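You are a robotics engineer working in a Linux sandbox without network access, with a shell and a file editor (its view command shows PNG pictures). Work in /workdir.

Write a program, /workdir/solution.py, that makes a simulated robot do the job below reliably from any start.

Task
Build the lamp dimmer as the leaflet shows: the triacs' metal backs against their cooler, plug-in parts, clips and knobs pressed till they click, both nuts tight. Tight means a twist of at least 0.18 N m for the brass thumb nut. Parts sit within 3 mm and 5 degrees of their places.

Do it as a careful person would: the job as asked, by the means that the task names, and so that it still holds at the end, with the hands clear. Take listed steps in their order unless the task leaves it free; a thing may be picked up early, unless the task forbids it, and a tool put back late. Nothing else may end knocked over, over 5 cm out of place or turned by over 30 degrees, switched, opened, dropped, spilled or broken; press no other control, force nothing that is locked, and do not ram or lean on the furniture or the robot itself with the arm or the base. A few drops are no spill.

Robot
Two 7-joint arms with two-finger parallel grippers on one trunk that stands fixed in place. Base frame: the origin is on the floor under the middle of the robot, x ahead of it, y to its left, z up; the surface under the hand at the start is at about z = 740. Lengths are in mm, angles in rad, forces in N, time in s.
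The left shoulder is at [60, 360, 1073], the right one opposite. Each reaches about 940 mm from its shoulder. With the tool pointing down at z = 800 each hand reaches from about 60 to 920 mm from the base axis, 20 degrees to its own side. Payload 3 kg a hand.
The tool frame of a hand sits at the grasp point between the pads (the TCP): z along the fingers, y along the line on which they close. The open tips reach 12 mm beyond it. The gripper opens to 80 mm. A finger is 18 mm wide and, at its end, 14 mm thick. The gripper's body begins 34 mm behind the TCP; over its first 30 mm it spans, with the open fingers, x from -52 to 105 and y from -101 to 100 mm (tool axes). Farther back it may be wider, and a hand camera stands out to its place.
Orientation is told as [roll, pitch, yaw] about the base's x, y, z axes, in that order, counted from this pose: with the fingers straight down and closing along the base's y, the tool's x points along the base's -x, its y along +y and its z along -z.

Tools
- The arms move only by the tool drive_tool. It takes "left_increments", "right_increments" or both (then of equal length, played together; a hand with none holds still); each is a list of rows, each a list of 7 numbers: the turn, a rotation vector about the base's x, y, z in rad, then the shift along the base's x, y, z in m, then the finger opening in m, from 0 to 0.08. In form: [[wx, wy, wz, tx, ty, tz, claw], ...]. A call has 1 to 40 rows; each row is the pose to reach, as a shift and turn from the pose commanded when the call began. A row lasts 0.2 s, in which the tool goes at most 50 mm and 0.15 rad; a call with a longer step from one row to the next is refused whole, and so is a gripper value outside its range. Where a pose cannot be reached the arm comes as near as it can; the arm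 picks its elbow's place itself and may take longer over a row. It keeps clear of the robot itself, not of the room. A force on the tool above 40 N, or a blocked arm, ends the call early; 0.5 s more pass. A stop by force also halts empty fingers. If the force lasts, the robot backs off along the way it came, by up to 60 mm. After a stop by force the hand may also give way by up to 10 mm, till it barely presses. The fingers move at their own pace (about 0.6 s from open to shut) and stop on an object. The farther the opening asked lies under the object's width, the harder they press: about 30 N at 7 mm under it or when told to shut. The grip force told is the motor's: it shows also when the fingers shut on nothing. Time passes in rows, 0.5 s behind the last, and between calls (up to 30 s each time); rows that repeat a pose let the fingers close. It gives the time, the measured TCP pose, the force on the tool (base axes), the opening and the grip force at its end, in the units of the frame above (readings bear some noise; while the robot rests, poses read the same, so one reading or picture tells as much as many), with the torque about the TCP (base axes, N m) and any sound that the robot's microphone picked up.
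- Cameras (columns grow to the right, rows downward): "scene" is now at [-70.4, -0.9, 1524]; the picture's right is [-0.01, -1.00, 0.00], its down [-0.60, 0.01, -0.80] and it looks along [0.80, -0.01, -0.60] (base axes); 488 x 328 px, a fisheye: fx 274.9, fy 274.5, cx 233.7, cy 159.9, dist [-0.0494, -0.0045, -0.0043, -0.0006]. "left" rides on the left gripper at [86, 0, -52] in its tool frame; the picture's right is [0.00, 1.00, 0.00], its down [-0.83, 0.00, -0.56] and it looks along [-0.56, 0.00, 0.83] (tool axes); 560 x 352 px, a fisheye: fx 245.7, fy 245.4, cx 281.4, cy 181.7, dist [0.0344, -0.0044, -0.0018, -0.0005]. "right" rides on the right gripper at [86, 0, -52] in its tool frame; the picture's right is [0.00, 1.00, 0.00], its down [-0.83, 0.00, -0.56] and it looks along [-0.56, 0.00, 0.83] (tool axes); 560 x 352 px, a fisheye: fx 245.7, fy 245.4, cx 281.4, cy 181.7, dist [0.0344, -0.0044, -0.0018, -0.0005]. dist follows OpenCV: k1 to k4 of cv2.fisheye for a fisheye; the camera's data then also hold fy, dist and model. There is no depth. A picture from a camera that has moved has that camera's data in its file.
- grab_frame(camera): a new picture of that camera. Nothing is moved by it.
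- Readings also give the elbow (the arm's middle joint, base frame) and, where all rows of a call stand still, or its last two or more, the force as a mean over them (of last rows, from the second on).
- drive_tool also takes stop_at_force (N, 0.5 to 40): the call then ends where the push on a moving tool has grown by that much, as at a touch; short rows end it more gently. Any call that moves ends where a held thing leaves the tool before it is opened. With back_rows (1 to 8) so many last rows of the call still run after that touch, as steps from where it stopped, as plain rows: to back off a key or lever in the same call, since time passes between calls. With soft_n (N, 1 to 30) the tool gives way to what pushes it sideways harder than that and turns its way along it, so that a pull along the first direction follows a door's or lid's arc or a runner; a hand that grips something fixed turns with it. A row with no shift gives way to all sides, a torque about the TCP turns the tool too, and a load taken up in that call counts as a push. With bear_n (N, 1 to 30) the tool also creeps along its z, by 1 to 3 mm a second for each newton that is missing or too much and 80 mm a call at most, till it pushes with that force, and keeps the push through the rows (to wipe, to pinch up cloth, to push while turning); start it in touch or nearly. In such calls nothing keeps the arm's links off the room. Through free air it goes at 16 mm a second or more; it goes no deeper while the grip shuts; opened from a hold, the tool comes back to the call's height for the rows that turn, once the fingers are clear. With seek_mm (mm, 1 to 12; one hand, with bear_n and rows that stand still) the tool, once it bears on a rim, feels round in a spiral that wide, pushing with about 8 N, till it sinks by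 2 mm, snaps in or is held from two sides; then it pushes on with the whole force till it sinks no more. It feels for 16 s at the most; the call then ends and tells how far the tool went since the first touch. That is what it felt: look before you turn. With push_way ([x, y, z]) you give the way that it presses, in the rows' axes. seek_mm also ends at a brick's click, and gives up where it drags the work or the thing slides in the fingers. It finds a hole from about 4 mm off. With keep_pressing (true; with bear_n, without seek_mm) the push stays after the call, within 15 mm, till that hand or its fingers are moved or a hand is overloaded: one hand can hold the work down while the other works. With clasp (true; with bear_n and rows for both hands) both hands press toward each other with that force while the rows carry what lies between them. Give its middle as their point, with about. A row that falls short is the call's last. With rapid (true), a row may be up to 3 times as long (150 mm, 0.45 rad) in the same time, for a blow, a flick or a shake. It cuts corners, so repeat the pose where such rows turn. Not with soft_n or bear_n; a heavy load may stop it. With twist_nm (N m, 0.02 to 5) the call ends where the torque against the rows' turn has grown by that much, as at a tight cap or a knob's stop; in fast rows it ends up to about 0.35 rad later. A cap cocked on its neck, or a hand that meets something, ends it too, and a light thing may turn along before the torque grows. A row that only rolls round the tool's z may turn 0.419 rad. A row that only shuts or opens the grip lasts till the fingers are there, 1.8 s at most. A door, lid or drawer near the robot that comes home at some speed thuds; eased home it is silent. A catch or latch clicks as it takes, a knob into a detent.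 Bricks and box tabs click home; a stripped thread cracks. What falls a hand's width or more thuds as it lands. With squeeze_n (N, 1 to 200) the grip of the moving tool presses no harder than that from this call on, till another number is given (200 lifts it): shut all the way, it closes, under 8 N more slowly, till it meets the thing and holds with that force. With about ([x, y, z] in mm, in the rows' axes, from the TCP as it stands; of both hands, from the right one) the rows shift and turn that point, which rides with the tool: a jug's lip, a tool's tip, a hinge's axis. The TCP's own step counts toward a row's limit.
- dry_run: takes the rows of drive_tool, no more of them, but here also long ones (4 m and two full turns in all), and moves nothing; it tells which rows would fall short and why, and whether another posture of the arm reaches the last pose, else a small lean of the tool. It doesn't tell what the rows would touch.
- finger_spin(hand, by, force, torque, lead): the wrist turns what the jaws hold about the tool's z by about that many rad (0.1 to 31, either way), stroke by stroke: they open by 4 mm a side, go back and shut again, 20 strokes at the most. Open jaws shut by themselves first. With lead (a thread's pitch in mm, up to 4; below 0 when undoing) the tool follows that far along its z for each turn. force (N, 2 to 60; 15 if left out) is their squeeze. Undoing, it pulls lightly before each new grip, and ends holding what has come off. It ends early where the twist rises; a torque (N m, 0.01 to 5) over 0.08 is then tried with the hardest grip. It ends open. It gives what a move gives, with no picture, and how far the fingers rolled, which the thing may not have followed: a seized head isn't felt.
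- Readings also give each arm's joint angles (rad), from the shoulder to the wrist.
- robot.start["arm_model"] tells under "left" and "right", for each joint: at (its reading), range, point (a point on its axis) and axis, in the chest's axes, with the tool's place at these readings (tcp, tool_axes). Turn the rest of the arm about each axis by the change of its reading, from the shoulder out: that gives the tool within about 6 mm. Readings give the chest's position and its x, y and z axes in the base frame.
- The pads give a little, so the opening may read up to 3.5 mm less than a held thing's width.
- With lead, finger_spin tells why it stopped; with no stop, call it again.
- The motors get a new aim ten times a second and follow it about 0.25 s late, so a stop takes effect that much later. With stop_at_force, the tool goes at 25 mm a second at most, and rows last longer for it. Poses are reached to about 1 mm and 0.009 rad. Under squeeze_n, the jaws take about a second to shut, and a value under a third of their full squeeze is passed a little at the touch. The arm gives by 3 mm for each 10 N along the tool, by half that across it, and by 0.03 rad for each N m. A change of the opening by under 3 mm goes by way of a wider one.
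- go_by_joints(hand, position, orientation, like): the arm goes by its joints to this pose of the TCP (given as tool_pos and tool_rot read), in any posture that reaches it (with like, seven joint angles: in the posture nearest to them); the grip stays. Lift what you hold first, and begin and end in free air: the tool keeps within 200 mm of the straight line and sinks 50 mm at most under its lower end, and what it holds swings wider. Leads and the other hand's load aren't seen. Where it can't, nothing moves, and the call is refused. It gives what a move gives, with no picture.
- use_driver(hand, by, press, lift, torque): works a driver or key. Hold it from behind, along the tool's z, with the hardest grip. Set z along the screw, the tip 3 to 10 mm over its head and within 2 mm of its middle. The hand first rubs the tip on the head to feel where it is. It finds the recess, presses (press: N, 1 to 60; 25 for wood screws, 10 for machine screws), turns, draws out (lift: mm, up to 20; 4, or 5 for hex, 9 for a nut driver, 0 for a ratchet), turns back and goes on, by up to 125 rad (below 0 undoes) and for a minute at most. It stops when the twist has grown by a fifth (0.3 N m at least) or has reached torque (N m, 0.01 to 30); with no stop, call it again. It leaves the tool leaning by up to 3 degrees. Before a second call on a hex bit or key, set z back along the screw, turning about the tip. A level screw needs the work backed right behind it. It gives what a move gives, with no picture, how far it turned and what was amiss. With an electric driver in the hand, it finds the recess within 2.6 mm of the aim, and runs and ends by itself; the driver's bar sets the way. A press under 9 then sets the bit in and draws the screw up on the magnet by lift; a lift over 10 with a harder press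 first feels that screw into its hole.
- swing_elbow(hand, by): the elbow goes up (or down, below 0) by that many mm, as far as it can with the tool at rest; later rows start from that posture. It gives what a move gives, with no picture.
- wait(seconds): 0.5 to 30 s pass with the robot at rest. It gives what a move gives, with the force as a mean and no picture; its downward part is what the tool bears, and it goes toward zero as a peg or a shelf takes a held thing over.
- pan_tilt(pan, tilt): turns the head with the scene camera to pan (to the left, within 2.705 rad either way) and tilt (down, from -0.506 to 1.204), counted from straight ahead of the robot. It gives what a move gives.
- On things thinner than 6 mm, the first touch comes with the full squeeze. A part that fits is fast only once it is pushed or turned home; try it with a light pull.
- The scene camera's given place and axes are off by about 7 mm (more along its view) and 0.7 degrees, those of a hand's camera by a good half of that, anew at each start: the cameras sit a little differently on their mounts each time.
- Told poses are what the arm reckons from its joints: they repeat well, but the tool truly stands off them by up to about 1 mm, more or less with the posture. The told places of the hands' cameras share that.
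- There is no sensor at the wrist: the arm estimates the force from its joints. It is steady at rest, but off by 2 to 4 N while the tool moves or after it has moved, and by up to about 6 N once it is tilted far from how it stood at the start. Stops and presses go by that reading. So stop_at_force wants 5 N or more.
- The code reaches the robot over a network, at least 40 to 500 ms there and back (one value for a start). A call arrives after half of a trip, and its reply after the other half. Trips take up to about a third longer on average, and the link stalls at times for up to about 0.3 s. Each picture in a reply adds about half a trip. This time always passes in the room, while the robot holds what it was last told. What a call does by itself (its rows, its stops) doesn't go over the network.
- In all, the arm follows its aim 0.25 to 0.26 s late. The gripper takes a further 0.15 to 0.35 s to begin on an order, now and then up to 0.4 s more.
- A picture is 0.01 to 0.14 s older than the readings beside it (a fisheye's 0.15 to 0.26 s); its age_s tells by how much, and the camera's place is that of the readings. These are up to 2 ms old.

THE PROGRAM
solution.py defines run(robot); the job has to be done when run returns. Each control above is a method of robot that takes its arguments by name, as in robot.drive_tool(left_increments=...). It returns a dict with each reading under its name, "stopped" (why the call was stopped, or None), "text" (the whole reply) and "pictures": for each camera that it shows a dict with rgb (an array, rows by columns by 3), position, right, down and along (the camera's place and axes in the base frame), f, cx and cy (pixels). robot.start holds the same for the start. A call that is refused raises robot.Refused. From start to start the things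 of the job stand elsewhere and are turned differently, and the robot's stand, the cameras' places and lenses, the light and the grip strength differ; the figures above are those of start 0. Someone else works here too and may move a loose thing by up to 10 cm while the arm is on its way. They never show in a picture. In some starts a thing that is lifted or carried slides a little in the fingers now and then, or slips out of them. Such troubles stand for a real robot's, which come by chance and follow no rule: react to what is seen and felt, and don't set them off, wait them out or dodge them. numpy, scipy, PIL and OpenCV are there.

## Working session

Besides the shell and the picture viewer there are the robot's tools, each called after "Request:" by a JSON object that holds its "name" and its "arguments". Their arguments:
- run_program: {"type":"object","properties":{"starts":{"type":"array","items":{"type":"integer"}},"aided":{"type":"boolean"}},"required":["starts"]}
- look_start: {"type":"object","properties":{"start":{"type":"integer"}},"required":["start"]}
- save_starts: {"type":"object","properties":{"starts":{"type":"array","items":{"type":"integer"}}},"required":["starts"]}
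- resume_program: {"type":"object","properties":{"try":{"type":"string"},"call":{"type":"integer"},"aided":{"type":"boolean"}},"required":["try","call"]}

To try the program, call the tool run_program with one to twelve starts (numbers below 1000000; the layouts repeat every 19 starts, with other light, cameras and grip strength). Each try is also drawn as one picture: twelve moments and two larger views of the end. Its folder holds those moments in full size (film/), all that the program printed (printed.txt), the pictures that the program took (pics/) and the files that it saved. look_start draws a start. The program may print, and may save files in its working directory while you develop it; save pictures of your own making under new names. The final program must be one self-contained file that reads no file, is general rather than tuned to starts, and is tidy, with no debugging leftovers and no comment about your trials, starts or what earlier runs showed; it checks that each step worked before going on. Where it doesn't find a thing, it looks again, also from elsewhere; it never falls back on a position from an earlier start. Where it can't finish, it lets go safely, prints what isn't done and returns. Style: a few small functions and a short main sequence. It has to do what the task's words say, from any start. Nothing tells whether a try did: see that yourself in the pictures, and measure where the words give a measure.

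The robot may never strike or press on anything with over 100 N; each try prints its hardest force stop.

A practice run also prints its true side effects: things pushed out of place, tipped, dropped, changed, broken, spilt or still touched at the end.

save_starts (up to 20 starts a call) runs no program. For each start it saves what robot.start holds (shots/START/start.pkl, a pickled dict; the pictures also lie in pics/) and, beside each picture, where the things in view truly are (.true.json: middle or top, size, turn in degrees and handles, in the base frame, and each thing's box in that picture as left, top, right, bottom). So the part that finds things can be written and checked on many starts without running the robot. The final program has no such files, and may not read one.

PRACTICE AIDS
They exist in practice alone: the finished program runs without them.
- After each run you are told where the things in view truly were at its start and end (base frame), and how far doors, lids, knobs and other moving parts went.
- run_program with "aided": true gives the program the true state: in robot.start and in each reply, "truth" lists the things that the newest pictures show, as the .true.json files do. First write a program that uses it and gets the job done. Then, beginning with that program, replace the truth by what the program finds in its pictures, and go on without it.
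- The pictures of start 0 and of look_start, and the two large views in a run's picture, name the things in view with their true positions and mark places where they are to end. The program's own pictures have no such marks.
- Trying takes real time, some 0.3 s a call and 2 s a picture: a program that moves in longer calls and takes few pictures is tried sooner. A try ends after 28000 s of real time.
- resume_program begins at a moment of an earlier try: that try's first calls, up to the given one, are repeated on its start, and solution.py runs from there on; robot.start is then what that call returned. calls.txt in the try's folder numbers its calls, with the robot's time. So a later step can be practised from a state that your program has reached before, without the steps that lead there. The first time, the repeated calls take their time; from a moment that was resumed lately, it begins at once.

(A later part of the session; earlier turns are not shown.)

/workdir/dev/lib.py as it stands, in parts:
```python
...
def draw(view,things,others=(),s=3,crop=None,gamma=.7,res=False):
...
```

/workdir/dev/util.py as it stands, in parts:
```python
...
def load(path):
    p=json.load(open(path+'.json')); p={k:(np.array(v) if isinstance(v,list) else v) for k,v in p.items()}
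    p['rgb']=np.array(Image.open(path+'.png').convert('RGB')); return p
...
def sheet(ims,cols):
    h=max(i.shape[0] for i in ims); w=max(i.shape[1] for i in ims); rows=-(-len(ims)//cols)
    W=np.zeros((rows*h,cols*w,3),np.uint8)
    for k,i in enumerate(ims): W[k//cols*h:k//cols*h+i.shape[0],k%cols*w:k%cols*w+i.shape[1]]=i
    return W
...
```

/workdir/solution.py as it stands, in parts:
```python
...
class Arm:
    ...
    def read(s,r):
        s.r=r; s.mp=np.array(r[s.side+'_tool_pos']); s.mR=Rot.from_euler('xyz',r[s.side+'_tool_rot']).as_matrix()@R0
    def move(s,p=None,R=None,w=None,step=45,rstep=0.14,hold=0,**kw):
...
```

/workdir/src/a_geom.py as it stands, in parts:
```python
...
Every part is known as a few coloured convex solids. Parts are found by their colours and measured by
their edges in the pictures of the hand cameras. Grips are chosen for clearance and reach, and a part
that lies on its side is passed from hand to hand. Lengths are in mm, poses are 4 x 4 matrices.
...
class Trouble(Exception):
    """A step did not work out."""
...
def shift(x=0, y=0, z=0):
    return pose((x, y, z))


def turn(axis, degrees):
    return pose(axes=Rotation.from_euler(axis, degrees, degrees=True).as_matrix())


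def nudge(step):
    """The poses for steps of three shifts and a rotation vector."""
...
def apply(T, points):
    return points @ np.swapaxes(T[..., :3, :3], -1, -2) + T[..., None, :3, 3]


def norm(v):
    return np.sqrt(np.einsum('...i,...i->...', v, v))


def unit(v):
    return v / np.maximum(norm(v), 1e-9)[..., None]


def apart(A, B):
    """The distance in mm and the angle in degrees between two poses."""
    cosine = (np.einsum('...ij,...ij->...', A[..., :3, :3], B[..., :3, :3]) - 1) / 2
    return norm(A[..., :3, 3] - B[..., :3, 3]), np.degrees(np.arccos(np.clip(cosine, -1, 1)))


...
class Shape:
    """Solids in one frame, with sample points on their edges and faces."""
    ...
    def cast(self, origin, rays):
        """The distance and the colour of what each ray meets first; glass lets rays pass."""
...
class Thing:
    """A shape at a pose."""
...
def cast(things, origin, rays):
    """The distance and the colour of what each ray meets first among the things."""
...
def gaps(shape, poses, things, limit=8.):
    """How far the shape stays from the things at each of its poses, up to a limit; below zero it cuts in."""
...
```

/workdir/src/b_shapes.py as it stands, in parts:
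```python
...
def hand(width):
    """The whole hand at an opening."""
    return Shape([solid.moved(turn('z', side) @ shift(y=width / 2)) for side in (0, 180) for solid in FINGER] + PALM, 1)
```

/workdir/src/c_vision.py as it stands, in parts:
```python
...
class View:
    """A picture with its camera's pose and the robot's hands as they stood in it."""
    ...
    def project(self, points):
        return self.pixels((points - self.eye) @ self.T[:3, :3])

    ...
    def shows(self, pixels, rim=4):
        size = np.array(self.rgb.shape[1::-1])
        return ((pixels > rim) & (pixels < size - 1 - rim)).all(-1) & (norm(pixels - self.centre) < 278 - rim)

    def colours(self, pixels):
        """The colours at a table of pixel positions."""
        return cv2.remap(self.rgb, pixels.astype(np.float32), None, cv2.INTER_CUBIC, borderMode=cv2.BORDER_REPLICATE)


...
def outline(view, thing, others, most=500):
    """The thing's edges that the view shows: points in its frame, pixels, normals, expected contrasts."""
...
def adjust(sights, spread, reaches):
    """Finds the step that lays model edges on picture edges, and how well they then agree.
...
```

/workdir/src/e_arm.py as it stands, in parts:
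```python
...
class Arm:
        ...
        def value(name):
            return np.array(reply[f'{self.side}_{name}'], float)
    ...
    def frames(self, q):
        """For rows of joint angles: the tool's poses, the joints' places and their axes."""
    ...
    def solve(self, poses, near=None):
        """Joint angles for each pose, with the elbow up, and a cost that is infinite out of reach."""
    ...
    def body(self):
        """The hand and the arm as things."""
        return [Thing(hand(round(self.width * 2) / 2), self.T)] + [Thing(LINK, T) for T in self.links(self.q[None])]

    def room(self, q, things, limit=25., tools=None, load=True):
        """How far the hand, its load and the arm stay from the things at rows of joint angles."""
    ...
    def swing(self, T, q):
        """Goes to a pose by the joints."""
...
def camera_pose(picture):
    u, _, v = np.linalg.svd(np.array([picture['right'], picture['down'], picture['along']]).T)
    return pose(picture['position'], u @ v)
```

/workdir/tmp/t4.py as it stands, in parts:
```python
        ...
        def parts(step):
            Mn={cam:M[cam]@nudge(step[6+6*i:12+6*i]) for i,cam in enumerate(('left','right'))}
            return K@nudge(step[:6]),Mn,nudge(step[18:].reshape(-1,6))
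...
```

```bash
cd /workdir && cat > src/f_cell.py <<'E'


# ---------------------------------------------------------------- the work place

class Cell:
    """The two arms and all that is known to stand on the bench."""

    def __init__(self, robot):
        self.robot, self.arms = robot, [Arm(robot, 'left'), Arm(robot, 'right')]
        self.kit, self.fixed, self.parts, self.leaflet = np.eye(4), [], [], []

    def set_kit(self, T):
        self.kit, self.fixed = T, [Thing(shape, T) for shape in (KIT, TABLE, WALL, *HOLDERS)]

    def things(self, *left_out):
        return [t for t in self.fixed + self.leaflet + self.parts if t not in left_out]

    def other(self, arm):
        return self.arms[1 - self.arms.index(arm)]

    def obstacles(self, arm, *left_out):
        return self.things(arm.held, *left_out) + self.other(arm).body()

    def look(self, arm):
        return arm.look(arm.body()[:1] + self.other(arm).body())

    def home(self, arm):
        return shift(430, 350 * arm.sign, 1030) @ DOWN

    def park(self, arm):
        if apart(arm.T, self.home(arm))[0] > 10:
            self.travel(arm, self.home(arm))

    def travel(self, arm, T, q=None):
        """Takes the hand through free air to a pose, by a way that is clear."""
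        if q is None:
            q, cost = (a[0] for a in arm.solve(T[None]))
            if np.isinf(cost):
                raise Trouble(f'a pose is out of reach of the {arm.side} arm')
        things = self.obstacles(arm)
        ends = arm.room(np.array([arm.q, q]), things, 18)
        for route in self.routes(arm, T, q):
            stops = [arm.q, *route, q]
            path = np.vstack([np.linspace(a, b, int(np.abs(b - a) @ [40, 40, 25, 30, 12, 12, 6]) + 2) for a, b in zip(stops, stops[1:])])
            if arm.room(path, things, 18).min() >= ends.min() - 1.5:
                for stop in route:
                    arm.swing(arm.frames(stop[None])[0][0], stop)
                return arm.swing(T, q)
        raise Trouble(f'no clear way for the {arm.side} arm')

    def routes(self, arm, T, q):
        """Lists of stops on the way, from the straight way to wide detours."""
        yield []
        for lift, back in ((70, 0), (140, 40), (60, 120), (220, 100)):
            inward = [unit(arm.pivots[0, :2] - P[:2, 3]) * back for P in (arm.T, T)]
            raised = np.array([shift(*way, lift) @ P for way, P in zip(inward, (arm.T, T))])
            (first, last), cost = arm.solve(raised, np.array([arm.q, q]))
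            home = arm.solve(self.home(arm)[None])[0][0]
            yield from ([first], [last], [first, last], [first, home, last])

    def viewpoint(self, arm, target, seen=(), left_out=(), near=125):
        """A pose from which the camera sees the target points well, and otherwise than the earlier views."""
        centre = target.mean(0)
        tools = VIEW_TURNS.copy()
        sight = (tools @ arm.mount)[:, :3, :3] @ VIEW_SPOTS[:, :, None]
        distance = VIEW_RANGES * near
        tools[:, :3, 3] = centre - sight[..., 0] * distance[:, None] - tools[:, :3, :3] @ arm.mount[:3, 3]
        cost = 2.5 * np.log(VIEW_RANGES) + apart(tools, arm.T)[1] / 150 + 2 * (1 - VIEW_SPOTS[:, 2]) + (1 + tools[:, 2, 2])
        for view in seen:
            cost += 4 * np.clip((sight[..., 0] @ unit(centre - view.eye)) ** 2 - .35, 0, 1)
        eyes = np.repeat((tools @ arm.mount)[:, :3, 3], len(target), 0)
        rays = np.tile(target, (len(tools), 1)) - eyes
        hidden = cast(self.obstacles(arm, *left_out), eyes, unit(rays))[0] < norm(rays) - 2
        cost += 5 * hidden.reshape(len(tools), -1).mean(1)
        things = self.obstacles(arm)
        for chunk in np.array_split(np.argsort(cost), len(cost) // 60):
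            chunk = chunk[gaps(hand(round(arm.opening)), tools[chunk], things, 20) >= 20]
            if len(chunk):
                q, strain = arm.solve(tools[chunk])
                total = np.where(arm.room(q, things, 20) >= 18, cost[chunk] + strain, np.inf)
                if np.isfinite(total.min()):
                    return tools[chunk[total.argmin()]], q[total.argmin()]
        raise Trouble('no place to look from')

    def look_at(self, arm, target, seen=(), left_out=(), near=125):
        self.travel(arm, *self.viewpoint(arm, target, seen, left_out, near))
        return self.look(arm)


VIEW_TURNS, VIEW_SPOTS, VIEW_RANGES = (np.array(column) for column in zip(*[
    (turn('z', yaw) @ turn('y', pitch) @ DOWN, unit(np.array([across, down, 1])), far)
    for yaw in range(0, 360, 30) for pitch in (-35, -15, 5, 25) for across in (-.5, 0, .5) for down in (-.35, .05)
    for far in (1, 1.25, 1.55, 1.9, 2.3)]))


# ---------------------------------------------------------------- first look round

def ground_map(views, T, xs, ys, value):
    """The mean over the views of a value of the colours, on a grid in the plane z = 0 of a frame."""
    points = apply(T, np.stack([*np.meshgrid(xs, ys, indexing='ij'), np.zeros((len(xs), len(ys)))], -1))
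    total, count = 0, 1e-3
    for view in views:
        pixels = view.project(points)
        total, count = total + value(view.colours(pixels)) * view.shows(pixels), count + view.shows(pixels)
    return total / count


def blueness(rgb):
    return np.clip(np.log((np.abs(rgb[..., 2]) + 8) / (np.abs(rgb[..., 0]) + 8)), -.3, .7)


def find_kit(views):
    """Roughly where the mat lies: its rim is where pale turns into the table's blue."""
    xs, ys = np.arange(150., 1200, 4), np.arange(-750., 750, 4)
    blue = cv2.GaussianBlur(ground_map(views, shift(z=748), xs, ys, blueness).astype(np.float32), None, 1.5)
    grid = np.stack(np.meshgrid(np.arange(-420., 421, 4), np.arange(-420., 421, 4), indexing='ij'), -1)
    best = []
    for yaw in range(-114, -65, 3):
        outside = (np.abs(grid @ turn('z', yaw)[:2, :2]) - [380, 150]).max(-1)
        answer = cv2.filter2D(blue, -1, (np.sign(outside) * (np.abs(outside) < 26)).astype(np.float32), borderType=cv2.BORDER_CONSTANT)
        i, j = np.unravel_index(answer.argmax(), answer.shape)
        best.append((answer.max(), xs[i], ys[j], yaw))
    _, x, y, yaw = max(best)
    return shift(x, y, 748) @ turn('z', yaw)


def balance(cell, arm, views):
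    """Scales the camera's colours so that the mat is white."""
    points = apply(cell.kit, np.array([(x, y, 0.) for x in range(-360, 361, 15) for y in range(-135, 136, 15) if abs(x) > 130 or abs(y) > 95]))
    seen = np.vstack([view.colours(view.project(points)[None])[0][view.shows(view.project(points))] for view in views])
    light = np.argsort(seen.sum(1))[int(.5 * len(seen)):int(.9 * len(seen))]
    arm.white = np.median(seen[light], 0)
    for view in views:
        view.rgb /= arm.white.astype(np.float32)


def centre_on_pads(arm, views):
    """Shifts the camera's mount till the pads fall on what is dark in all its pictures."""
    steps = np.array(list(itertools.product(np.arange(-15, 15.1, 1.5), repeat=3)))
    score = 0
    for view in views:
        pads = Thing(view.hands[0].shape, np.eye(4))
        camera, view.T = view.T, arm.mount
        point, _, normal, contrast = outline(view, pads, [], 80)
        view.T = camera
        pixels = view.pixels(apply(inv(arm.mount), point) - steps[:, None])
        light = View.colours(view, (pixels + 2 * normal)).mean(-1) - View.colours(view, (pixels - 2 * normal)).mean(-1)
        score = score + np.clip(light, -.3, .3) @ np.sign(contrast.mean(1))
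    arm.mount = arm.mount @ shift(*steps[score.argmax()])


def calibrate(cell, views):
    """Finds the kit's pose and how the cameras sit, from the edges of the kit and of the fingers."""
    def placed(step):
        return cell.kit @ nudge(step[:6]), [arm.mount @ nudge(s) for arm, s in zip(cell.arms, step[6:].reshape(2, 6))]

    def sights(step):
        (kit, mounts), rows = placed(step), []
        for view in views:
            camera, kit_things = view.tool @ mounts[cell.arms.index(view.arm)], [Thing(KIT, kit), Thing(TABLE, kit)]
            rows += [(view, camera, kit_things[0], kit_things[1:] + view.hands), (view, camera, view.hands[0], kit_things)]
        return rows

    for spread, reaches in (([10, 10, 1, 1e-6, 1e-6, .03] + ([1.5] * 3 + [.01] * 3) * 2, (12, 9, 6, 4)),
                            ([3, 3, 1, 1e-6, 1e-6, .01] + ([2] * 3 + [.01] * 3) * 2, (3, 3, 2, 2))):
        step, evidence = adjust(sights, spread, reaches)
        kit, (cell.arms[0].mount, cell.arms[1].mount) = placed(step)
        cell.set_kit(kit)
    for view in views:
        view.T = view.tool @ view.arm.mount
    return evidence.mean()


def sweep(cell, arm, shifted=0):
    """Pictures from above of the arm's half of the bench, with the fingers at several openings."""
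    cell.park(cell.other(arm))
    views = []
    for x, y, yaw, opening in ((360, -210, 0, 80), (380, -50, 0, 80), (200, -40, 0, 55), (170, -210, 0, 55),
                               (0, -150, 0, 30), (110, -20, 75, 80)):
        eye = apply(cell.kit, np.array([[-arm.sign * (x + shifted), y + shifted, 225.]]))[0]
        tools = np.array([turn('z', -arm.sign * yaw) @ turn('y', pitch) @ DOWN for pitch in (8, 0, -8, -16, -24)])
        tools[:, :3, 3] = eye - tools[:, :3, :3] @ arm.mount[:3, 3]
        q, cost = arm.solve(tools)
        good = np.flatnonzero(np.isfinite(cost) & (arm.room(q, cell.obstacles(arm)) > 15))
        if len(good):
            if abs(opening - arm.opening) > 1:
                arm.move(opening=opening)
            cell.travel(arm, tools[good[0]], q[good[0]])
            views.append(cell.look(arm))
    return views


def get_bearings(cell):
    """Finds the kit and calibrates the cameras; returns pictures of the whole bench."""
    start = cell.robot.start['pictures']
    first = [View(picture, camera_pose(picture), [], np.ones(3)) for picture in start.values()]
    cell.set_kit(find_kit(first))
    cell.leaflet = [Thing(LEAFLET, cell.kit @ shift(x, 215, -8)) for x in (-400, 0, 400)]
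    views = []
    for arm in cell.arms:
        own = sweep(cell, arm)
        balance(cell, arm, own)
        centre_on_pads(arm, own)
        views += own
    if calibrate(cell, views) < .3:
        raise Trouble('the kit is not where the pictures seemed to show it')
    return views
E
cat > dev/record.py <<'E'


class Recorder:
    """development only: keeps every call and reply"""
    def __init__(self, robot):
        self.r, self.start, self.Refused, self.log = robot, robot.start, robot.Refused, []
    def __getattr__(self, name):
        def call(**kw):
            try:
                reply = getattr(self.r, name)(**kw)
            except self.Refused as e:
                self.log.append((name, kw, str(e))); print('REFUSED', name, e); raise
            self.log.append((name, kw, reply))
            return reply
        return call
    def save(self):
        import pickle
        pickle.dump((dict(self.start), [(n, k, r if isinstance(r, str) else dict(r)) for n, k, r in self.log]), open('record.pkl', 'wb'))
def show(T):
    return '%s %s' % (T[:3, 3].round(1).tolist(), Rotation.from_matrix(T[:3, :3]).as_euler('xyz', degrees=True).round(1).tolist())
def recorded(main):
    def run(robot):
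        import time, traceback
        r = Recorder(robot); t = time.process_time()
        try: main(r)
        except Exception: traceback.print_exc(file=__import__('sys').stdout)
        finally: r.save(); print('cpu %.0f s, calls %d' % (time.process_time() - t, len(r.log)))
    return run
E
cat > dev/collect.py <<'E'
def collect(robot):
    import pickle
    cell = Cell(robot)
    views = get_bearings(cell)
    print('kit', show(cell.kit), [show(a.mount) for a in cell.arms], [a.white for a in cell.arms])
    truth = {}
    for rep in [robot.start] + [r for _, _, r in robot.log if not isinstance(r, str)]:
        for t in rep.get('truth') or []: truth[t['name'], tuple(np.round(np.array(t['centre']) / 4))] = t
    truth = list(truth.values()); print(len(truth))
    for t in truth:
        if max(t['size']) > 100: cell.parts.append(Thing(Shape([box(0, 0, *t['size'][:2], -50, t['size'][2] / 2 + 8, 'glass')], 4), shift(*t['centre']) @ turn('z', t['yaw'])))
    close = []
    order = sorted(truth, key=lambda t: t['centre'][1])
    for t in order:
        if 'triac' in t['name'] and t is not [u for u in order if 'power' in u['name']][0] and 'cooler' not in t['name']: continue
        arm = cell.arms[int(t['centre'][1] < cell.kit[1, 3] - 20)]
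        target = np.array(t['centre']) + np.array([[0, 0, 5.], [8, 8, 5], [-8, 8, 5], [8, -8, 5], [-8, -8, 5]]); seen = []
        try:
            cell.park(cell.other(arm))
            for k in range(3 if max(t['size']) < 100 and 'knob' not in t['name'] else 2):
                seen.append(cell.look_at(arm, target, seen, near=125 if max(t['size']) < 100 else 170))
        except Trouble as e: print(t['name'], e)
        close.append((t, seen))
    def pack(v): return dict(rgb=np.round(v.rgb * v.arm.white).astype(np.uint8), T=v.T, tool=v.tool, side=v.arm.side, white=v.arm.white, hands=[(('link' if h.shape is LINK else h.shape.solids[0].corners[:, 1].min() * 2), h.T) for h in v.hands], focal=v.focal, centre=v.centre, bend=v.bend)
    pickle.dump(dict(kit=cell.kit, truth=truth, survey=[pack(v) for v in views], close=[(t, [pack(v) for v in s]) for t, s in close]), open('views.pkl', 'wb'))
run = recorded(collect)
E
cat > dev/build.py <<'E'
import sys,glob,os
os.chdir('/workdir')
s=''.join(open(f).read() for f in sorted(glob.glob('src/*.py')))
if len(sys.argv)>1: s+=open('dev/record.py').read()+''.join(open('dev/'+f+'.py').read() for f in sys.argv[1:])
open('solution.py','w').write(s); compile(s,'solution.py','exec'); print(len(s.splitlines()),'lines')
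E
cat > tmp/t6.py <<'E'
exec(open('/workdir/dev/lib.py').read())
for s in range(19):
    st=pickle.load(open(f'shots/{s}/start.pkl','rb')); tr=json.load(open(f'shots/{s}/pics/000_scene.true.json'))
    c=[x for x in tr if x['name']=='power triac'][0]['centre']
    t=time.time(); K=find_kit([View(p,camera_pose(p),[],np.ones(3)) for p in st['pictures'].values()])
    print(s,(K[:2,3]-c[:2]-[115,160]),np.degrees(np.arctan2(K[1,0],K[0,0])),round(time.time()-t,2),end=' | ')
E
python3 tmp/t6.py; python3 dev/build.py collect
```

```text
798 linesTraceback (most recent call last):
  File "/workdir/tmp/t6.py", line 4, in <module>
    c=[x for x in tr if x['name']=='power triac'][0]['centre']
                        ~^^^^^^^^
TypeError: string indices must be integers, not 'str'
```

```bash
cd /workdir && sed -i "s/true.json'))$/true.json'))['things']/" tmp/t6.py && python3 tmp/t6.py; python3 -c "
import json; t=json.load(open('/workdir/shots/0/pics/000_scene.true.json')); print({k:v for k,v in t.items() if k!='things'})"
```

```text
0 [-3.  3.] -89.99999999999999 0.24 | 1 [ 1. -7.] -89.99999999999999 0.2 | 2 [-1.  5.] -89.99999999999999 0.19 | 3 [-5.  1.] -89.99999999999999 0.23 | 4 [13. -1.] -89.99999999999999 0.19 | 5 [-3.  5.] -89.99999999999999 0.22 | 6 [ 5. -3.] -89.99999999999999 0.2 | 7 [-3. -3.] -89.99999999999999 0.23 | 8 [1. 5.] -89.99999999999999 0.21 | 9 [-5. -1.] -89.99999999999999 0.22 | 10 [ 3. -3.] -89.99999999999999 0.19 | 11 [-5. -1.] -89.99999999999999 0.21 | 12 [-11.  -5.] -89.99999999999999 0.19 | 13 [-5.  5.] -89.99999999999999 0.2 | 14 [1. 5.] -89.99999999999999 0.2 | 15 [-5. -1.] -89.99999999999999 0.2 | 16 [1. 1.] -89.99999999999999 0.19 | 17 [ 1. -3.] -89.99999999999999 0.21 | 18 [3. 1.] -89.99999999999999 0.19 | {'time_s': 0.0}
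```

Request:
{"name": "run_program", "arguments": {"starts": [2], "aided": true}}

```text
start 2: the program ran to its end; ended at 189 s after 146 calls; force stops 0; side effects: none; picture: runs/009_start2/film.png
truly, at the start (base frame, mm): dimmer board middle [789.0, -361.0, 793.0], turned -92.0 degrees; triac cooler middle [621.0, -327.0, 762.0], turned -122.0 degrees; dimmer cover middle [703.0, 279.0, 794.0], turned -91.0 degrees; power triac middle [540.0, -195.0, 766.0], turned -90.0 degrees; power triac middle [540.0, -240.0, 766.0], turned -90.0 degrees; spring clip middle [637.0, -199.0, 761.0], turned -11.0 degrees; spring clip middle [646.0, -235.0, 761.0], turned -45.0 degrees; ring choke middle [476.0, 234.0, 747.0], turned 32.0 degrees; ring choke middle [490.0, 17.0, 747.0], turned -95.0 degrees; mains capacitor middle [495.0, 66.0, 748.0], turned 83.0 degrees; mains capacitor middle [489.0, 121.0, 753.0], turned -102.0 degrees; plug-in fuse middle [599.0, 335.0, 753.0], turned -96.0 degrees; brass thumb nut middle [476.0, -312.0, 747.0], turned 6.0 degrees; brass thumb nut middle [545.0, -409.0, 755.0], turned -92.0 degrees; dimmer knob middle [567.0, 104.0, 756.0], turned 89.0 degrees; dimmer knob middle [603.0, 185.0, 756.0], turned -90.0 degrees
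truly, at the end (base frame, mm): dimmer board middle [789.0, -361.0, 793.0], turned -92.0 degrees; triac cooler middle [621.0, -327.0, 762.0], turned -122.0 degrees; dimmer cover middle [703.0, 279.0, 794.0], turned -91.0 degrees; power triac middle [540.0, -195.0, 766.0], turned -90.0 degrees; power triac middle [540.0, -240.0, 766.0], turned -92.0 degrees; spring clip middle [637.0, -199.0, 761.0], turned -11.0 degrees; spring clip middle [646.0, -235.0, 761.0], turned -45.0 degrees; ring choke middle [476.0, 234.0, 747.0], turned 32.0 degrees; ring choke middle [490.0, 17.0, 747.0], turned -95.0 degrees; mains capacitor middle [495.0, 66.0, 748.0], turned 83.0 degrees; mains capacitor middle [489.0, 121.0, 753.0], turned -102.0 degrees; plug-in fuse middle [599.0, 335.0, 753.0], turned -96.0 degrees; brass thumb nut middle [476.0, -312.0, 747.0], turned 6.0 degrees; brass thumb nut middle [545.0, -409.0, 755.0], turned -92.0 degrees; dimmer knob middle [567.0, 104.0, 756.0], turned 89.0 degrees; dimmer knob middle [603.0, 185.0, 756.0], turned -90.0 degrees
kit [654.5, -34.9, 747.4] [-0.0, -0.0, -90.0] ['[86.4, -3.4, -55.9] [-34.1, 0.0, 89.9]', '[87.5, -3.0, -57.1] [-34.4, -0.1, 90.0]'] [array([145.97658, 140.04004, 129.06088], dtype=float32), array([139.20557, 132.16855, 121.66177], dtype=float32)]
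17
cpu 8 s, calls 146
```

Request:
{"name": "run_program", "arguments": {"starts": [0,3,7,9,12,16,20,32], "aided": true}}

```text
start 0: the program ran to its end; ended at 209 s after 147 calls; force stops 0; side effects: none; picture: runs/010_start0/film.png
truly, at the start (base frame, mm): dimmer board middle [826.0, -248.0, 795.0], turned -62.0 degrees; triac cooler middle [663.0, -258.0, 760.0], turned 5.0 degrees; dimmer cover middle [842.0, 322.0, 794.0], turned 176.0 degrees; power triac middle [590.0, -145.0, 766.0], turned -90.0 degrees; power triac middle [590.0, -190.0, 766.0], turned -90.0 degrees; spring clip middle [625.0, -113.0, 761.0], turned 64.0 degrees; spring clip middle [672.0, -184.0, 761.0], turned -136.0 degrees; ring choke middle [810.0, -66.0, 755.0], turned -47.0 degrees; ring choke middle [558.0, 356.0, 755.0], turned -94.0 degrees; mains capacitor middle [566.0, 306.0, 753.0], turned 152.0 degrees; mains capacitor middle [597.0, 107.0, 753.0], turned -104.0 degrees; plug-in fuse middle [604.0, 380.0, 753.0], turned -115.0 degrees; brass thumb nut middle [566.0, -258.0, 755.0], turned -106.0 degrees; brass thumb nut middle [574.0, -375.0, 749.0], turned 111.0 degrees; dimmer knob middle [653.0, 175.0, 756.0], turned -90.0 degrees; dimmer knob middle [621.0, 260.0, 756.0], turned -13.0 degrees
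truly, at the end (base frame, mm): dimmer board middle [826.0, -248.0, 795.0], turned -62.0 degrees; triac cooler middle [663.0, -258.0, 760.0], turned 5.0 degrees; dimmer cover middle [842.0, 322.0, 794.0], turned 176.0 degrees; power triac middle [590.0, -145.0, 766.0], turned -90.0 degrees; power triac middle [590.0, -190.0, 766.0], turned -90.0 degrees; spring clip middle [625.0, -113.0, 761.0], turned 64.0 degrees; spring clip middle [672.0, -184.0, 761.0], turned -136.0 degrees; ring choke middle [810.0, -66.0, 755.0], turned -47.0 degrees; ring choke middle [558.0, 356.0, 755.0], turned -94.0 degrees; mains capacitor middle [566.0, 306.0, 753.0], turned 152.0 degrees; mains capacitor middle [597.0, 107.0, 753.0], turned -104.0 degrees; plug-in fuse middle [604.0, 380.0, 753.0], turned -115.0 degrees; brass thumb nut middle [566.0, -258.0, 755.0], turned -106.0 degrees; brass thumb nut middle [574.0, -375.0, 749.0], turned 111.0 degrees; dimmer knob middle [653.0, 175.0, 756.0], turned -90.0 degrees; dimmer knob middle [621.0, 260.0, 756.0], turned -13.0 degrees
kit [704.9, 15.0, 747.3] [0.0, 0.0, -90.0] ['[88.1, -2.8, -52.2] [-34.0, -0.1, 90.1]', '[80.6, 3.4, -49.2] [-34.1, 0.4, 90.0]'] [array([129.20532, 134.48228, 131.96141], dtype=float32), array([135.57542, 129.90527, 121.44379], dtype=float32)]
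18
cpu 9 s, calls 147

start 3: the program ran to its end; ended at 259 s after 157 calls; force stops 0; side effects: none; picture: runs/010_start3/film.png
truly, at the start (base frame, mm): dimmer board middle [653.0, -254.0, 795.0], turned 36.0 degrees; triac cooler middle [501.0, -240.0, 771.0], turned -90.0 degrees; dimmer cover middle [644.0, 398.0, 794.0], turned 119.0 degrees; power triac middle [440.0, -95.0, 766.0], turned -90.0 degrees; power triac middle [440.0, -140.0, 766.0], turned -90.0 degrees; spring clip middle [518.0, -70.0, 761.0], turned 111.0 degrees; spring clip middle [520.0, -142.0, 761.0], turned -81.0 degrees; ring choke middle [459.0, 150.0, 755.0], turned -4.0 degrees; ring choke middle [405.0, 43.0, 754.0], turned -5.0 degrees; mains capacitor middle [431.0, 363.0, 757.0], turned 172.0 degrees; mains capacitor middle [371.0, 109.0, 745.0], turned 179.0 degrees; plug-in fuse middle [422.0, 156.0, 753.0], turned 170.0 degrees; brass thumb nut middle [393.0, -263.0, 749.0], turned -42.0 degrees; brass thumb nut middle [463.0, -325.0, 749.0], turned 158.0 degrees; dimmer knob middle [612.0, 217.0, 756.0], turned -150.0 degrees; dimmer knob middle [503.0, 285.0, 756.0], turned -90.0 degrees
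truly, at the end (base frame, mm): dimmer board middle [653.0, -254.0, 795.0], turned 36.0 degrees; triac cooler middle [501.0, -240.0, 771.0], turned -90.0 degrees; dimmer cover middle [644.0, 398.0, 794.0], turned 119.0 degrees; power triac middle [440.0, -95.0, 766.0], turned -90.0 degrees; power triac middle [440.0, -140.0, 766.0], turned -90.0 degrees; spring clip middle [518.0, -70.0, 761.0], turned 111.0 degrees; spring clip middle [520.0, -142.0, 761.0], turned -81.0 degrees; ring choke middle [459.0, 150.0, 755.0], turned -4.0 degrees; ring choke middle [405.0, 43.0, 754.0], turned -5.0 degrees; mains capacitor middle [431.0, 363.0, 757.0], turned 172.0 degrees; mains capacitor middle [371.0, 109.0, 745.0], turned 179.0 degrees; plug-in fuse middle [422.0, 156.0, 753.0], turned 170.0 degrees; brass thumb nut middle [393.0, -263.0, 749.0], turned -42.0 degrees; brass thumb nut middle [463.0, -325.0, 749.0], turned 158.0 degrees; dimmer knob middle [612.0, 217.0, 756.0], turned -150.0 degrees; dimmer knob middle [503.0, 285.0, 756.0], turned -90.0 degrees
kit [554.8, 65.0, 747.3] [0.0, 0.0, -90.0] ['[82.1, 3.4, -50.8] [-34.4, -0.1, 90.0]', '[82.3, 0.9, -46.8] [-34.5, 0.2, 90.2]'] [array([147.26625, 147.55016, 143.07578], dtype=float32), array([149.75035, 147.6421 , 140.7888 ], dtype=float32)]
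17
cpu 8 s, calls 157

start 7: the program ran to its end; ended at 243 s after 157 calls; force stops 0; side effects: none; picture: runs/010_start7/film.png
truly, at the start (base frame, mm): dimmer board middle [863.0, -246.0, 791.0], turned -9.0 degrees; triac cooler middle [679.0, -199.0, 760.0], turned 108.0 degrees; dimmer cover middle [818.0, 328.0, 794.0], turned 179.0 degrees; power triac middle [590.0, -95.0, 766.0], turned -90.0 degrees; power triac middle [590.0, -140.0, 766.0], turned -90.0 degrees; spring clip middle [617.0, -87.0, 761.0], turned -90.0 degrees; spring clip middle [650.0, -140.0, 763.0], turned -90.0 degrees; ring choke middle [701.0, 437.0, 755.0], turned -90.0 degrees; ring choke middle [529.0, 106.0, 747.0], turned 57.0 degrees; mains capacitor middle [824.0, 219.0, 753.0], turned -96.0 degrees; mains capacitor middle [548.0, 254.0, 751.0], turned 148.0 degrees; plug-in fuse middle [548.0, 429.0, 750.0], turned 20.0 degrees; brass thumb nut middle [520.0, -273.0, 747.0], turned 74.0 degrees; brass thumb nut middle [659.0, -380.0, 747.0], turned 56.0 degrees; dimmer knob middle [749.0, 216.0, 756.0], turned 131.0 degrees; dimmer knob middle [648.0, 240.0, 756.0], turned 125.0 degrees
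truly, at the end (base frame, mm): dimmer board middle [863.0, -246.0, 791.0], turned -9.0 degrees; triac cooler middle [679.0, -199.0, 760.0], turned 108.0 degrees; dimmer cover middle [818.0, 328.0, 794.0], turned 179.0 degrees; power triac middle [590.0, -95.0, 766.0], turned -90.0 degrees; power triac middle [590.0, -140.0, 766.0], turned -90.0 degrees; spring clip middle [617.0, -87.0, 761.0], turned -90.0 degrees; spring clip middle [650.0, -140.0, 763.0], turned -90.0 degrees; ring choke middle [701.0, 437.0, 755.0], turned -90.0 degrees; ring choke middle [529.0, 106.0, 747.0], turned 57.0 degrees; mains capacitor middle [824.0, 219.0, 753.0], turned -96.0 degrees; mains capacitor middle [548.0, 254.0, 751.0], turned 148.0 degrees; plug-in fuse middle [548.0, 429.0, 750.0], turned 20.0 degrees; brass thumb nut middle [520.0, -273.0, 747.0], turned 74.0 degrees; brass thumb nut middle [659.0, -380.0, 747.0], turned 56.0 degrees; dimmer knob middle [749.0, 216.0, 756.0], turned 131.0 degrees; dimmer knob middle [648.0, 240.0, 756.0], turned 125.0 degrees
kit [705.0, 65.1, 747.2] [0.0, -0.0, -90.0] ['[83.2, 0.8, -53.7] [-34.4, 0.6, 89.9]', '[93.2, -1.8, -54.4] [-34.5, -0.0, 90.1]'] [array([142.62764, 141.23396, 131.72102], dtype=float32), array([144.29628, 147.68752, 138.12071], dtype=float32)]
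18
cpu 9 s, calls 157

start 9: the program ran to its end; ended at 228 s after 158 calls; force stops 0; side effects: none; picture: runs/010_start9/film.png
truly, at the start (base frame, mm): dimmer board middle [765.0, -329.0, 792.0], turned -169.0 degrees; triac cooler middle [573.0, -262.0, 760.0], turned -113.0 degrees; dimmer cover middle [717.0, 351.0, 794.0], turned 109.0 degrees; power triac middle [540.0, -145.0, 766.0], turned -90.0 degrees; power triac middle [540.0, -190.0, 766.0], turned -90.0 degrees; spring clip middle [573.0, -123.0, 761.0], turned 162.0 degrees; spring clip middle [600.0, -190.0, 763.0], turned -90.0 degrees; ring choke middle [553.0, 349.0, 769.0], turned -94.0 degrees; ring choke middle [755.0, 81.0, 755.0], turned -11.0 degrees; mains capacitor middle [568.0, 426.0, 745.0], turned 82.0 degrees; mains capacitor middle [504.0, 272.0, 753.0], turned 38.0 degrees; plug-in fuse middle [529.0, 428.0, 745.0], turned 159.0 degrees; brass thumb nut middle [506.0, -246.0, 755.0], turned 9.0 degrees; brass thumb nut middle [499.0, -398.0, 747.0], turned 130.0 degrees; dimmer knob middle [608.0, 162.0, 756.0], turned 31.0 degrees; dimmer knob middle [571.0, 261.0, 756.0], turned -72.0 degrees
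truly, at the end (base frame, mm): dimmer board middle [765.0, -329.0, 792.0], turned -169.0 degrees; triac cooler middle [573.0, -262.0, 760.0], turned -113.0 degrees; dimmer cover middle [717.0, 351.0, 794.0], turned 109.0 degrees; power triac middle [540.0, -145.0, 766.0], turned -90.0 degrees; power triac middle [540.0, -190.0, 766.0], turned -90.0 degrees; spring clip middle [573.0, -123.0, 761.0], turned 162.0 degrees; spring clip middle [600.0, -190.0, 763.0], turned -90.0 degrees; ring choke middle [553.0, 349.0, 769.0], turned -94.0 degrees; ring choke middle [755.0, 81.0, 755.0], turned -11.0 degrees; mains capacitor middle [568.0, 426.0, 745.0], turned 82.0 degrees; mains capacitor middle [504.0, 272.0, 753.0], turned 38.0 degrees; plug-in fuse middle [529.0, 428.0, 745.0], turned 159.0 degrees; brass thumb nut middle [506.0, -246.0, 755.0], turned 9.0 degrees; brass thumb nut middle [499.0, -398.0, 747.0], turned 130.0 degrees; dimmer knob middle [608.0, 162.0, 756.0], turned 31.0 degrees; dimmer knob middle [571.0, 261.0, 756.0], turned -72.0 degrees
kit [655.2, 15.2, 747.7] [-0.0, -0.0, -90.0] ['[83.5, -1.6, -50.0] [-34.6, 0.2, 89.6]', '[82.9, 2.6, -54.8] [-34.3, 0.1, 89.9]'] [array([138.78384, 145.10347, 143.15167], dtype=float32), array([132.10287, 136.15904, 131.26495], dtype=float32)]
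18
cpu 9 s, calls 158

start 12: the program ran to its end; ended at 271 s after 156 calls; force stops 0; side effects: none; picture: runs/010_start12/film.png
truly, at the start (base frame, mm): dimmer board middle [761.0, -344.0, 791.0], turned 102.0 degrees; triac cooler middle [651.0, -290.0, 771.0], turned -90.0 degrees; dimmer cover middle [780.0, 270.0, 794.0], turned 100.0 degrees; power triac middle [590.0, -145.0, 766.0], turned -90.0 degrees; power triac middle [590.0, -190.0, 766.0], turned -90.0 degrees; spring clip middle [697.0, -171.0, 761.0], turned 134.0 degrees; spring clip middle [664.0, -194.0, 761.0], turned 148.0 degrees; ring choke middle [550.0, 130.0, 752.0], turned 0.0 degrees; ring choke middle [591.0, 407.0, 759.0], turned -22.0 degrees; mains capacitor middle [644.0, 380.0, 753.0], turned -114.0 degrees; mains capacitor middle [673.0, 303.0, 753.0], turned -87.0 degrees; plug-in fuse middle [533.0, 92.0, 745.0], turned 9.0 degrees; brass thumb nut middle [546.0, -252.0, 749.0], turned 42.0 degrees; brass thumb nut middle [527.0, -349.0, 747.0], turned -129.0 degrees; dimmer knob middle [634.0, 162.0, 756.0], turned -155.0 degrees; dimmer knob middle [630.0, 283.0, 756.0], turned -78.0 degrees
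truly, at the end (base frame, mm): dimmer board middle [761.0, -344.0, 791.0], turned 102.0 degrees; triac cooler middle [651.0, -290.0, 771.0], turned -90.0 degrees; dimmer cover middle [780.0, 270.0, 794.0], turned 100.0 degrees; power triac middle [590.0, -145.0, 766.0], turned -90.0 degrees; power triac middle [590.0, -190.0, 766.0], turned -90.0 degrees; spring clip middle [697.0, -171.0, 761.0], turned 134.0 degrees; spring clip middle [664.0, -194.0, 761.0], turned 148.0 degrees; ring choke middle [550.0, 130.0, 752.0], turned 0.0 degrees; ring choke middle [591.0, 407.0, 759.0], turned -22.0 degrees; mains capacitor middle [644.0, 380.0, 753.0], turned -114.0 degrees; mains capacitor middle [673.0, 303.0, 753.0], turned -87.0 degrees; plug-in fuse middle [533.0, 92.0, 745.0], turned 9.0 degrees; brass thumb nut middle [546.0, -252.0, 749.0], turned 42.0 degrees; brass thumb nut middle [527.0, -349.0, 747.0], turned -129.0 degrees; dimmer knob middle [634.0, 162.0, 756.0], turned -155.0 degrees; dimmer knob middle [630.0, 283.0, 756.0], turned -78.0 degrees
kit [704.6, 15.3, 747.5] [-0.0, 0.0, -90.0] ['[83.6, -0.9, -56.5] [-33.9, 0.1, 90.3]', '[83.4, -4.2, -52.8] [-34.2, 0.3, 90.0]'] [array([148.41676, 152.83737, 150.33298], dtype=float32), array([140.74275, 139.49109, 132.56491], dtype=float32)]
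18
cpu 9 s, calls 156

start 16: the program ran to its end; ended at 232 s after 151 calls; force stops 0; side effects: none; picture: runs/010_start16/film.png
truly, at the start (base frame, mm): dimmer board middle [706.0, -326.0, 795.0], turned 76.0 degrees; triac cooler middle [531.0, -401.0, 760.0], turned -82.0 degrees; dimmer cover middle [675.0, 282.0, 794.0], turned -73.0 degrees; power triac middle [490.0, -195.0, 766.0], turned -90.0 degrees; power triac middle [490.0, -240.0, 766.0], turned -90.0 degrees; spring clip middle [599.0, -186.0, 761.0], turned 38.0 degrees; spring clip middle [580.0, -281.0, 761.0], turned 154.0 degrees; ring choke middle [547.0, 180.0, 761.0], turned 75.0 degrees; ring choke middle [762.0, 9.0, 759.0], turned -38.0 degrees; mains capacitor middle [473.0, 267.0, 753.0], turned -155.0 degrees; mains capacitor middle [543.0, 305.0, 753.0], turned -21.0 degrees; plug-in fuse middle [477.0, 36.0, 753.0], turned 111.0 degrees; brass thumb nut middle [427.0, -306.0, 747.0], turned -124.0 degrees; brass thumb nut middle [458.0, -366.0, 755.0], turned 73.0 degrees; dimmer knob middle [543.0, 137.0, 756.0], turned -25.0 degrees; dimmer knob middle [552.0, 225.0, 756.0], turned -8.0 degrees
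truly, at the end (base frame, mm): dimmer board middle [706.0, -326.0, 795.0], turned 76.0 degrees; triac cooler middle [531.0, -401.0, 760.0], turned -82.0 degrees; dimmer cover middle [675.0, 282.0, 794.0], turned -73.0 degrees; power triac middle [490.0, -195.0, 766.0], turned -90.0 degrees; power triac middle [490.0, -240.0, 766.0], turned -90.0 degrees; spring clip middle [599.0, -186.0, 761.0], turned 38.0 degrees; spring clip middle [580.0, -281.0, 761.0], turned 154.0 degrees; ring choke middle [547.0, 180.0, 761.0], turned 75.0 degrees; ring choke middle [762.0, 9.0, 759.0], turned -38.0 degrees; mains capacitor middle [473.0, 267.0, 753.0], turned -155.0 degrees; mains capacitor middle [543.0, 305.0, 753.0], turned -21.0 degrees; plug-in fuse middle [477.0, 36.0, 753.0], turned 111.0 degrees; brass thumb nut middle [427.0, -306.0, 747.0], turned -124.0 degrees; brass thumb nut middle [458.0, -366.0, 755.0], turned 73.0 degrees; dimmer knob middle [543.0, 137.0, 756.0], turned -25.0 degrees; dimmer knob middle [552.0, 225.0, 756.0], turned -8.0 degrees
kit [605.2, -34.6, 747.7] [0.0, -0.0, -89.9] ['[86.6, 5.2, -55.7] [-34.0, 0.2, 89.8]', '[81.0, -2.3, -48.7] [-34.5, -0.1, 89.7]'] [array([147.97806, 152.00912, 147.11063], dtype=float32), array([136.781  , 132.76663, 126.73205], dtype=float32)]
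18
cpu 9 s, calls 151

start 20: the program ran to its end; ended at 215 s after 147 calls; force stops 0; side effects: none; picture: runs/010_start20/film.png
truly, at the start (base frame, mm): dimmer board middle [836.0, -297.0, 794.0], turned 177.0 degrees; triac cooler middle [664.0, -406.0, 760.0], turned 44.0 degrees; dimmer cover middle [808.0, 251.0, 794.0], turned -172.0 degrees; power triac middle [590.0, -195.0, 766.0], turned -90.0 degrees; power triac middle [590.0, -240.0, 766.0], turned -90.0 degrees; spring clip middle [749.0, -196.0, 761.0], turned 143.0 degrees; spring clip middle [638.0, -274.0, 761.0], turned -177.0 degrees; ring choke middle [525.0, 76.0, 747.0], turned -31.0 degrees; ring choke middle [592.0, -154.0, 755.0], turned 133.0 degrees; mains capacitor middle [761.0, 99.0, 753.0], turned -18.0 degrees; mains capacitor middle [604.0, 258.0, 753.0], turned 126.0 degrees; plug-in fuse middle [595.0, 88.0, 753.0], turned -69.0 degrees; brass thumb nut middle [590.0, -300.0, 755.0], turned 90.0 degrees; brass thumb nut middle [523.0, -311.0, 747.0], turned 136.0 degrees; dimmer knob middle [673.0, 137.0, 756.0], turned 158.0 degrees; dimmer knob middle [648.0, 220.0, 756.0], turned -103.0 degrees
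truly, at the end (base frame, mm): dimmer board middle [836.0, -297.0, 794.0], turned 177.0 degrees; triac cooler middle [664.0, -406.0, 760.0], turned 44.0 degrees; dimmer cover middle [808.0, 251.0, 794.0], turned -172.0 degrees; power triac middle [590.0, -195.0, 766.0], turned -90.0 degrees; power triac middle [590.0, -240.0, 766.0], turned -90.0 degrees; spring clip middle [749.0, -196.0, 761.0], turned 143.0 degrees; spring clip middle [638.0, -274.0, 761.0], turned -177.0 degrees; ring choke middle [525.0, 76.0, 747.0], turned -31.0 degrees; ring choke middle [592.0, -154.0, 755.0], turned 133.0 degrees; mains capacitor middle [761.0, 99.0, 753.0], turned -18.0 degrees; mains capacitor middle [604.0, 258.0, 753.0], turned 126.0 degrees; plug-in fuse middle [595.0, 88.0, 753.0], turned -69.0 degrees; brass thumb nut middle [590.0, -300.0, 755.0], turned 90.0 degrees; brass thumb nut middle [523.0, -311.0, 747.0], turned 136.0 degrees; dimmer knob middle [673.0, 137.0, 756.0], turned 158.0 degrees; dimmer knob middle [648.0, 220.0, 756.0], turned -103.0 degrees
kit [704.7, -35.0, 747.6] [-0.0, -0.0, -90.0] ['[88.7, 2.4, -49.1] [-34.5, 0.7, 90.1]', '[83.8, -4.4, -52.7] [-34.1, -0.1, 89.8]'] [array([130.42023, 133.16794, 129.93246], dtype=float32), array([135.59723 , 135.14305 , 127.155174], dtype=float32)]
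17
cpu 8 s, calls 147

start 32: the program ran to its end; ended at 222 s after 152 calls; force stops 0; side effects: none; picture: runs/010_start32/film.png
truly, at the start (base frame, mm): dimmer board middle [796.0, -361.0, 792.0], turned -77.0 degrees; triac cooler middle [568.0, -294.0, 770.0], turned 4.0 degrees; dimmer cover middle [717.0, 225.0, 794.0], turned -90.0 degrees; power triac middle [540.0, -195.0, 766.0], turned -90.0 degrees; power triac middle [540.0, -240.0, 766.0], turned -90.0 degrees; spring clip middle [601.0, -168.0, 761.0], turned 151.0 degrees; spring clip middle [578.0, -231.0, 761.0], turned 103.0 degrees; ring choke middle [537.0, 341.0, 755.0], turned -12.0 degrees; ring choke middle [474.0, 276.0, 747.0], turned -36.0 degrees; mains capacitor middle [823.0, 159.0, 745.0], turned -164.0 degrees; mains capacitor middle [487.0, 167.0, 745.0], turned -19.0 degrees; plug-in fuse middle [528.0, 2.0, 753.0], turned -160.0 degrees; brass thumb nut middle [474.0, -327.0, 747.0], turned -155.0 degrees; brass thumb nut middle [489.0, -378.0, 747.0], turned 58.0 degrees; dimmer knob middle [603.0, 125.0, 756.0], turned -90.0 degrees; dimmer knob middle [600.0, 198.0, 756.0], turned 38.0 degrees
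truly, at the end (base frame, mm): dimmer board middle [796.0, -361.0, 792.0], turned -77.0 degrees; triac cooler middle [568.0, -269.0, 760.0], turned 6.0 degrees; dimmer cover middle [717.0, 225.0, 794.0], turned -90.0 degrees; power triac middle [540.0, -195.0, 766.0], turned -90.0 degrees; power triac middle [540.0, -240.0, 766.0], turned -90.0 degrees; spring clip middle [601.0, -168.0, 761.0], turned 151.0 degrees; spring clip middle [578.0, -231.0, 761.0], turned 103.0 degrees; ring choke middle [537.0, 341.0, 755.0], turned -12.0 degrees; ring choke middle [474.0, 276.0, 747.0], turned -36.0 degrees; mains capacitor middle [823.0, 159.0, 745.0], turned -164.0 degrees; mains capacitor middle [487.0, 167.0, 745.0], turned -19.0 degrees; plug-in fuse middle [528.0, 2.0, 753.0], turned -160.0 degrees; brass thumb nut middle [474.0, -327.0, 747.0], turned -155.0 degrees; brass thumb nut middle [489.0, -378.0, 747.0], turned 58.0 degrees; dimmer knob middle [603.0, 125.0, 756.0], turned -90.0 degrees; dimmer knob middle [600.0, 198.0, 756.0], turned 38.0 degrees
kit [654.9, -35.0, 747.5] [0.0, 0.0, -90.0] ['[88.0, -3.3, -55.1] [-34.3, 0.2, 90.1]', '[90.5, 3.8, -48.3] [-34.3, 0.3, 89.6]'] [array([137.81943, 142.3695 , 137.26794], dtype=float32), array([128.96103 , 126.069534, 118.168564], dtype=float32)]
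17
cpu 9 s, calls 152
```

```bash
cd /workdir && cat >> dev/lib.py <<'E'
class _A: pass
def unpack(d):
    v=View(dict(rgb=d['rgb'],f=d['focal'][0],fy=d['focal'][1],cx=d['centre'][0],cy=d['centre'][1],dist=d['bend'][:-1][::-1]),d['T'],[Thing(LINK if isinstance(w,str) else hand(round(w*2)/2),T) for w,T in d['hands']],d['white'])
    v.tool=d['tool']; v.side=d['side']; return v
def collected(d):
    D=pickle.load(open(d+'/views.pkl','rb')); D['survey']=[unpack(v) for v in D['survey']]; D['close']=[(t,[unpack(v) for v in s]) for t,s in D['close']]
    D['fixed']=[Thing(s,D['kit']) for s in (KIT,TABLE,WALL,*HOLDERS)]; return D
E
cat > tmp/t7.py <<'E'
exec(open('/workdir/dev/lib.py').read())
D=collected('runs/009_start2')
save('tmp/a.png',sheet([draw(v,D['fixed'][:1]+v.hands[:1],D['fixed'][1:],s=1) for v in D['survey']],3))
ims=[]
for t,s in D['close']:
    for v in s:
        c=v.project(np.array(t['centre'])); ims.append(draw(v,[],s=1.5,crop=(c[0]-60,c[1]-60,c[0]+60,c[1]+60)))
save('tmp/b.png',sheet(ims,9))
E
python3 tmp/t7.py
```

```text
(no output)
```

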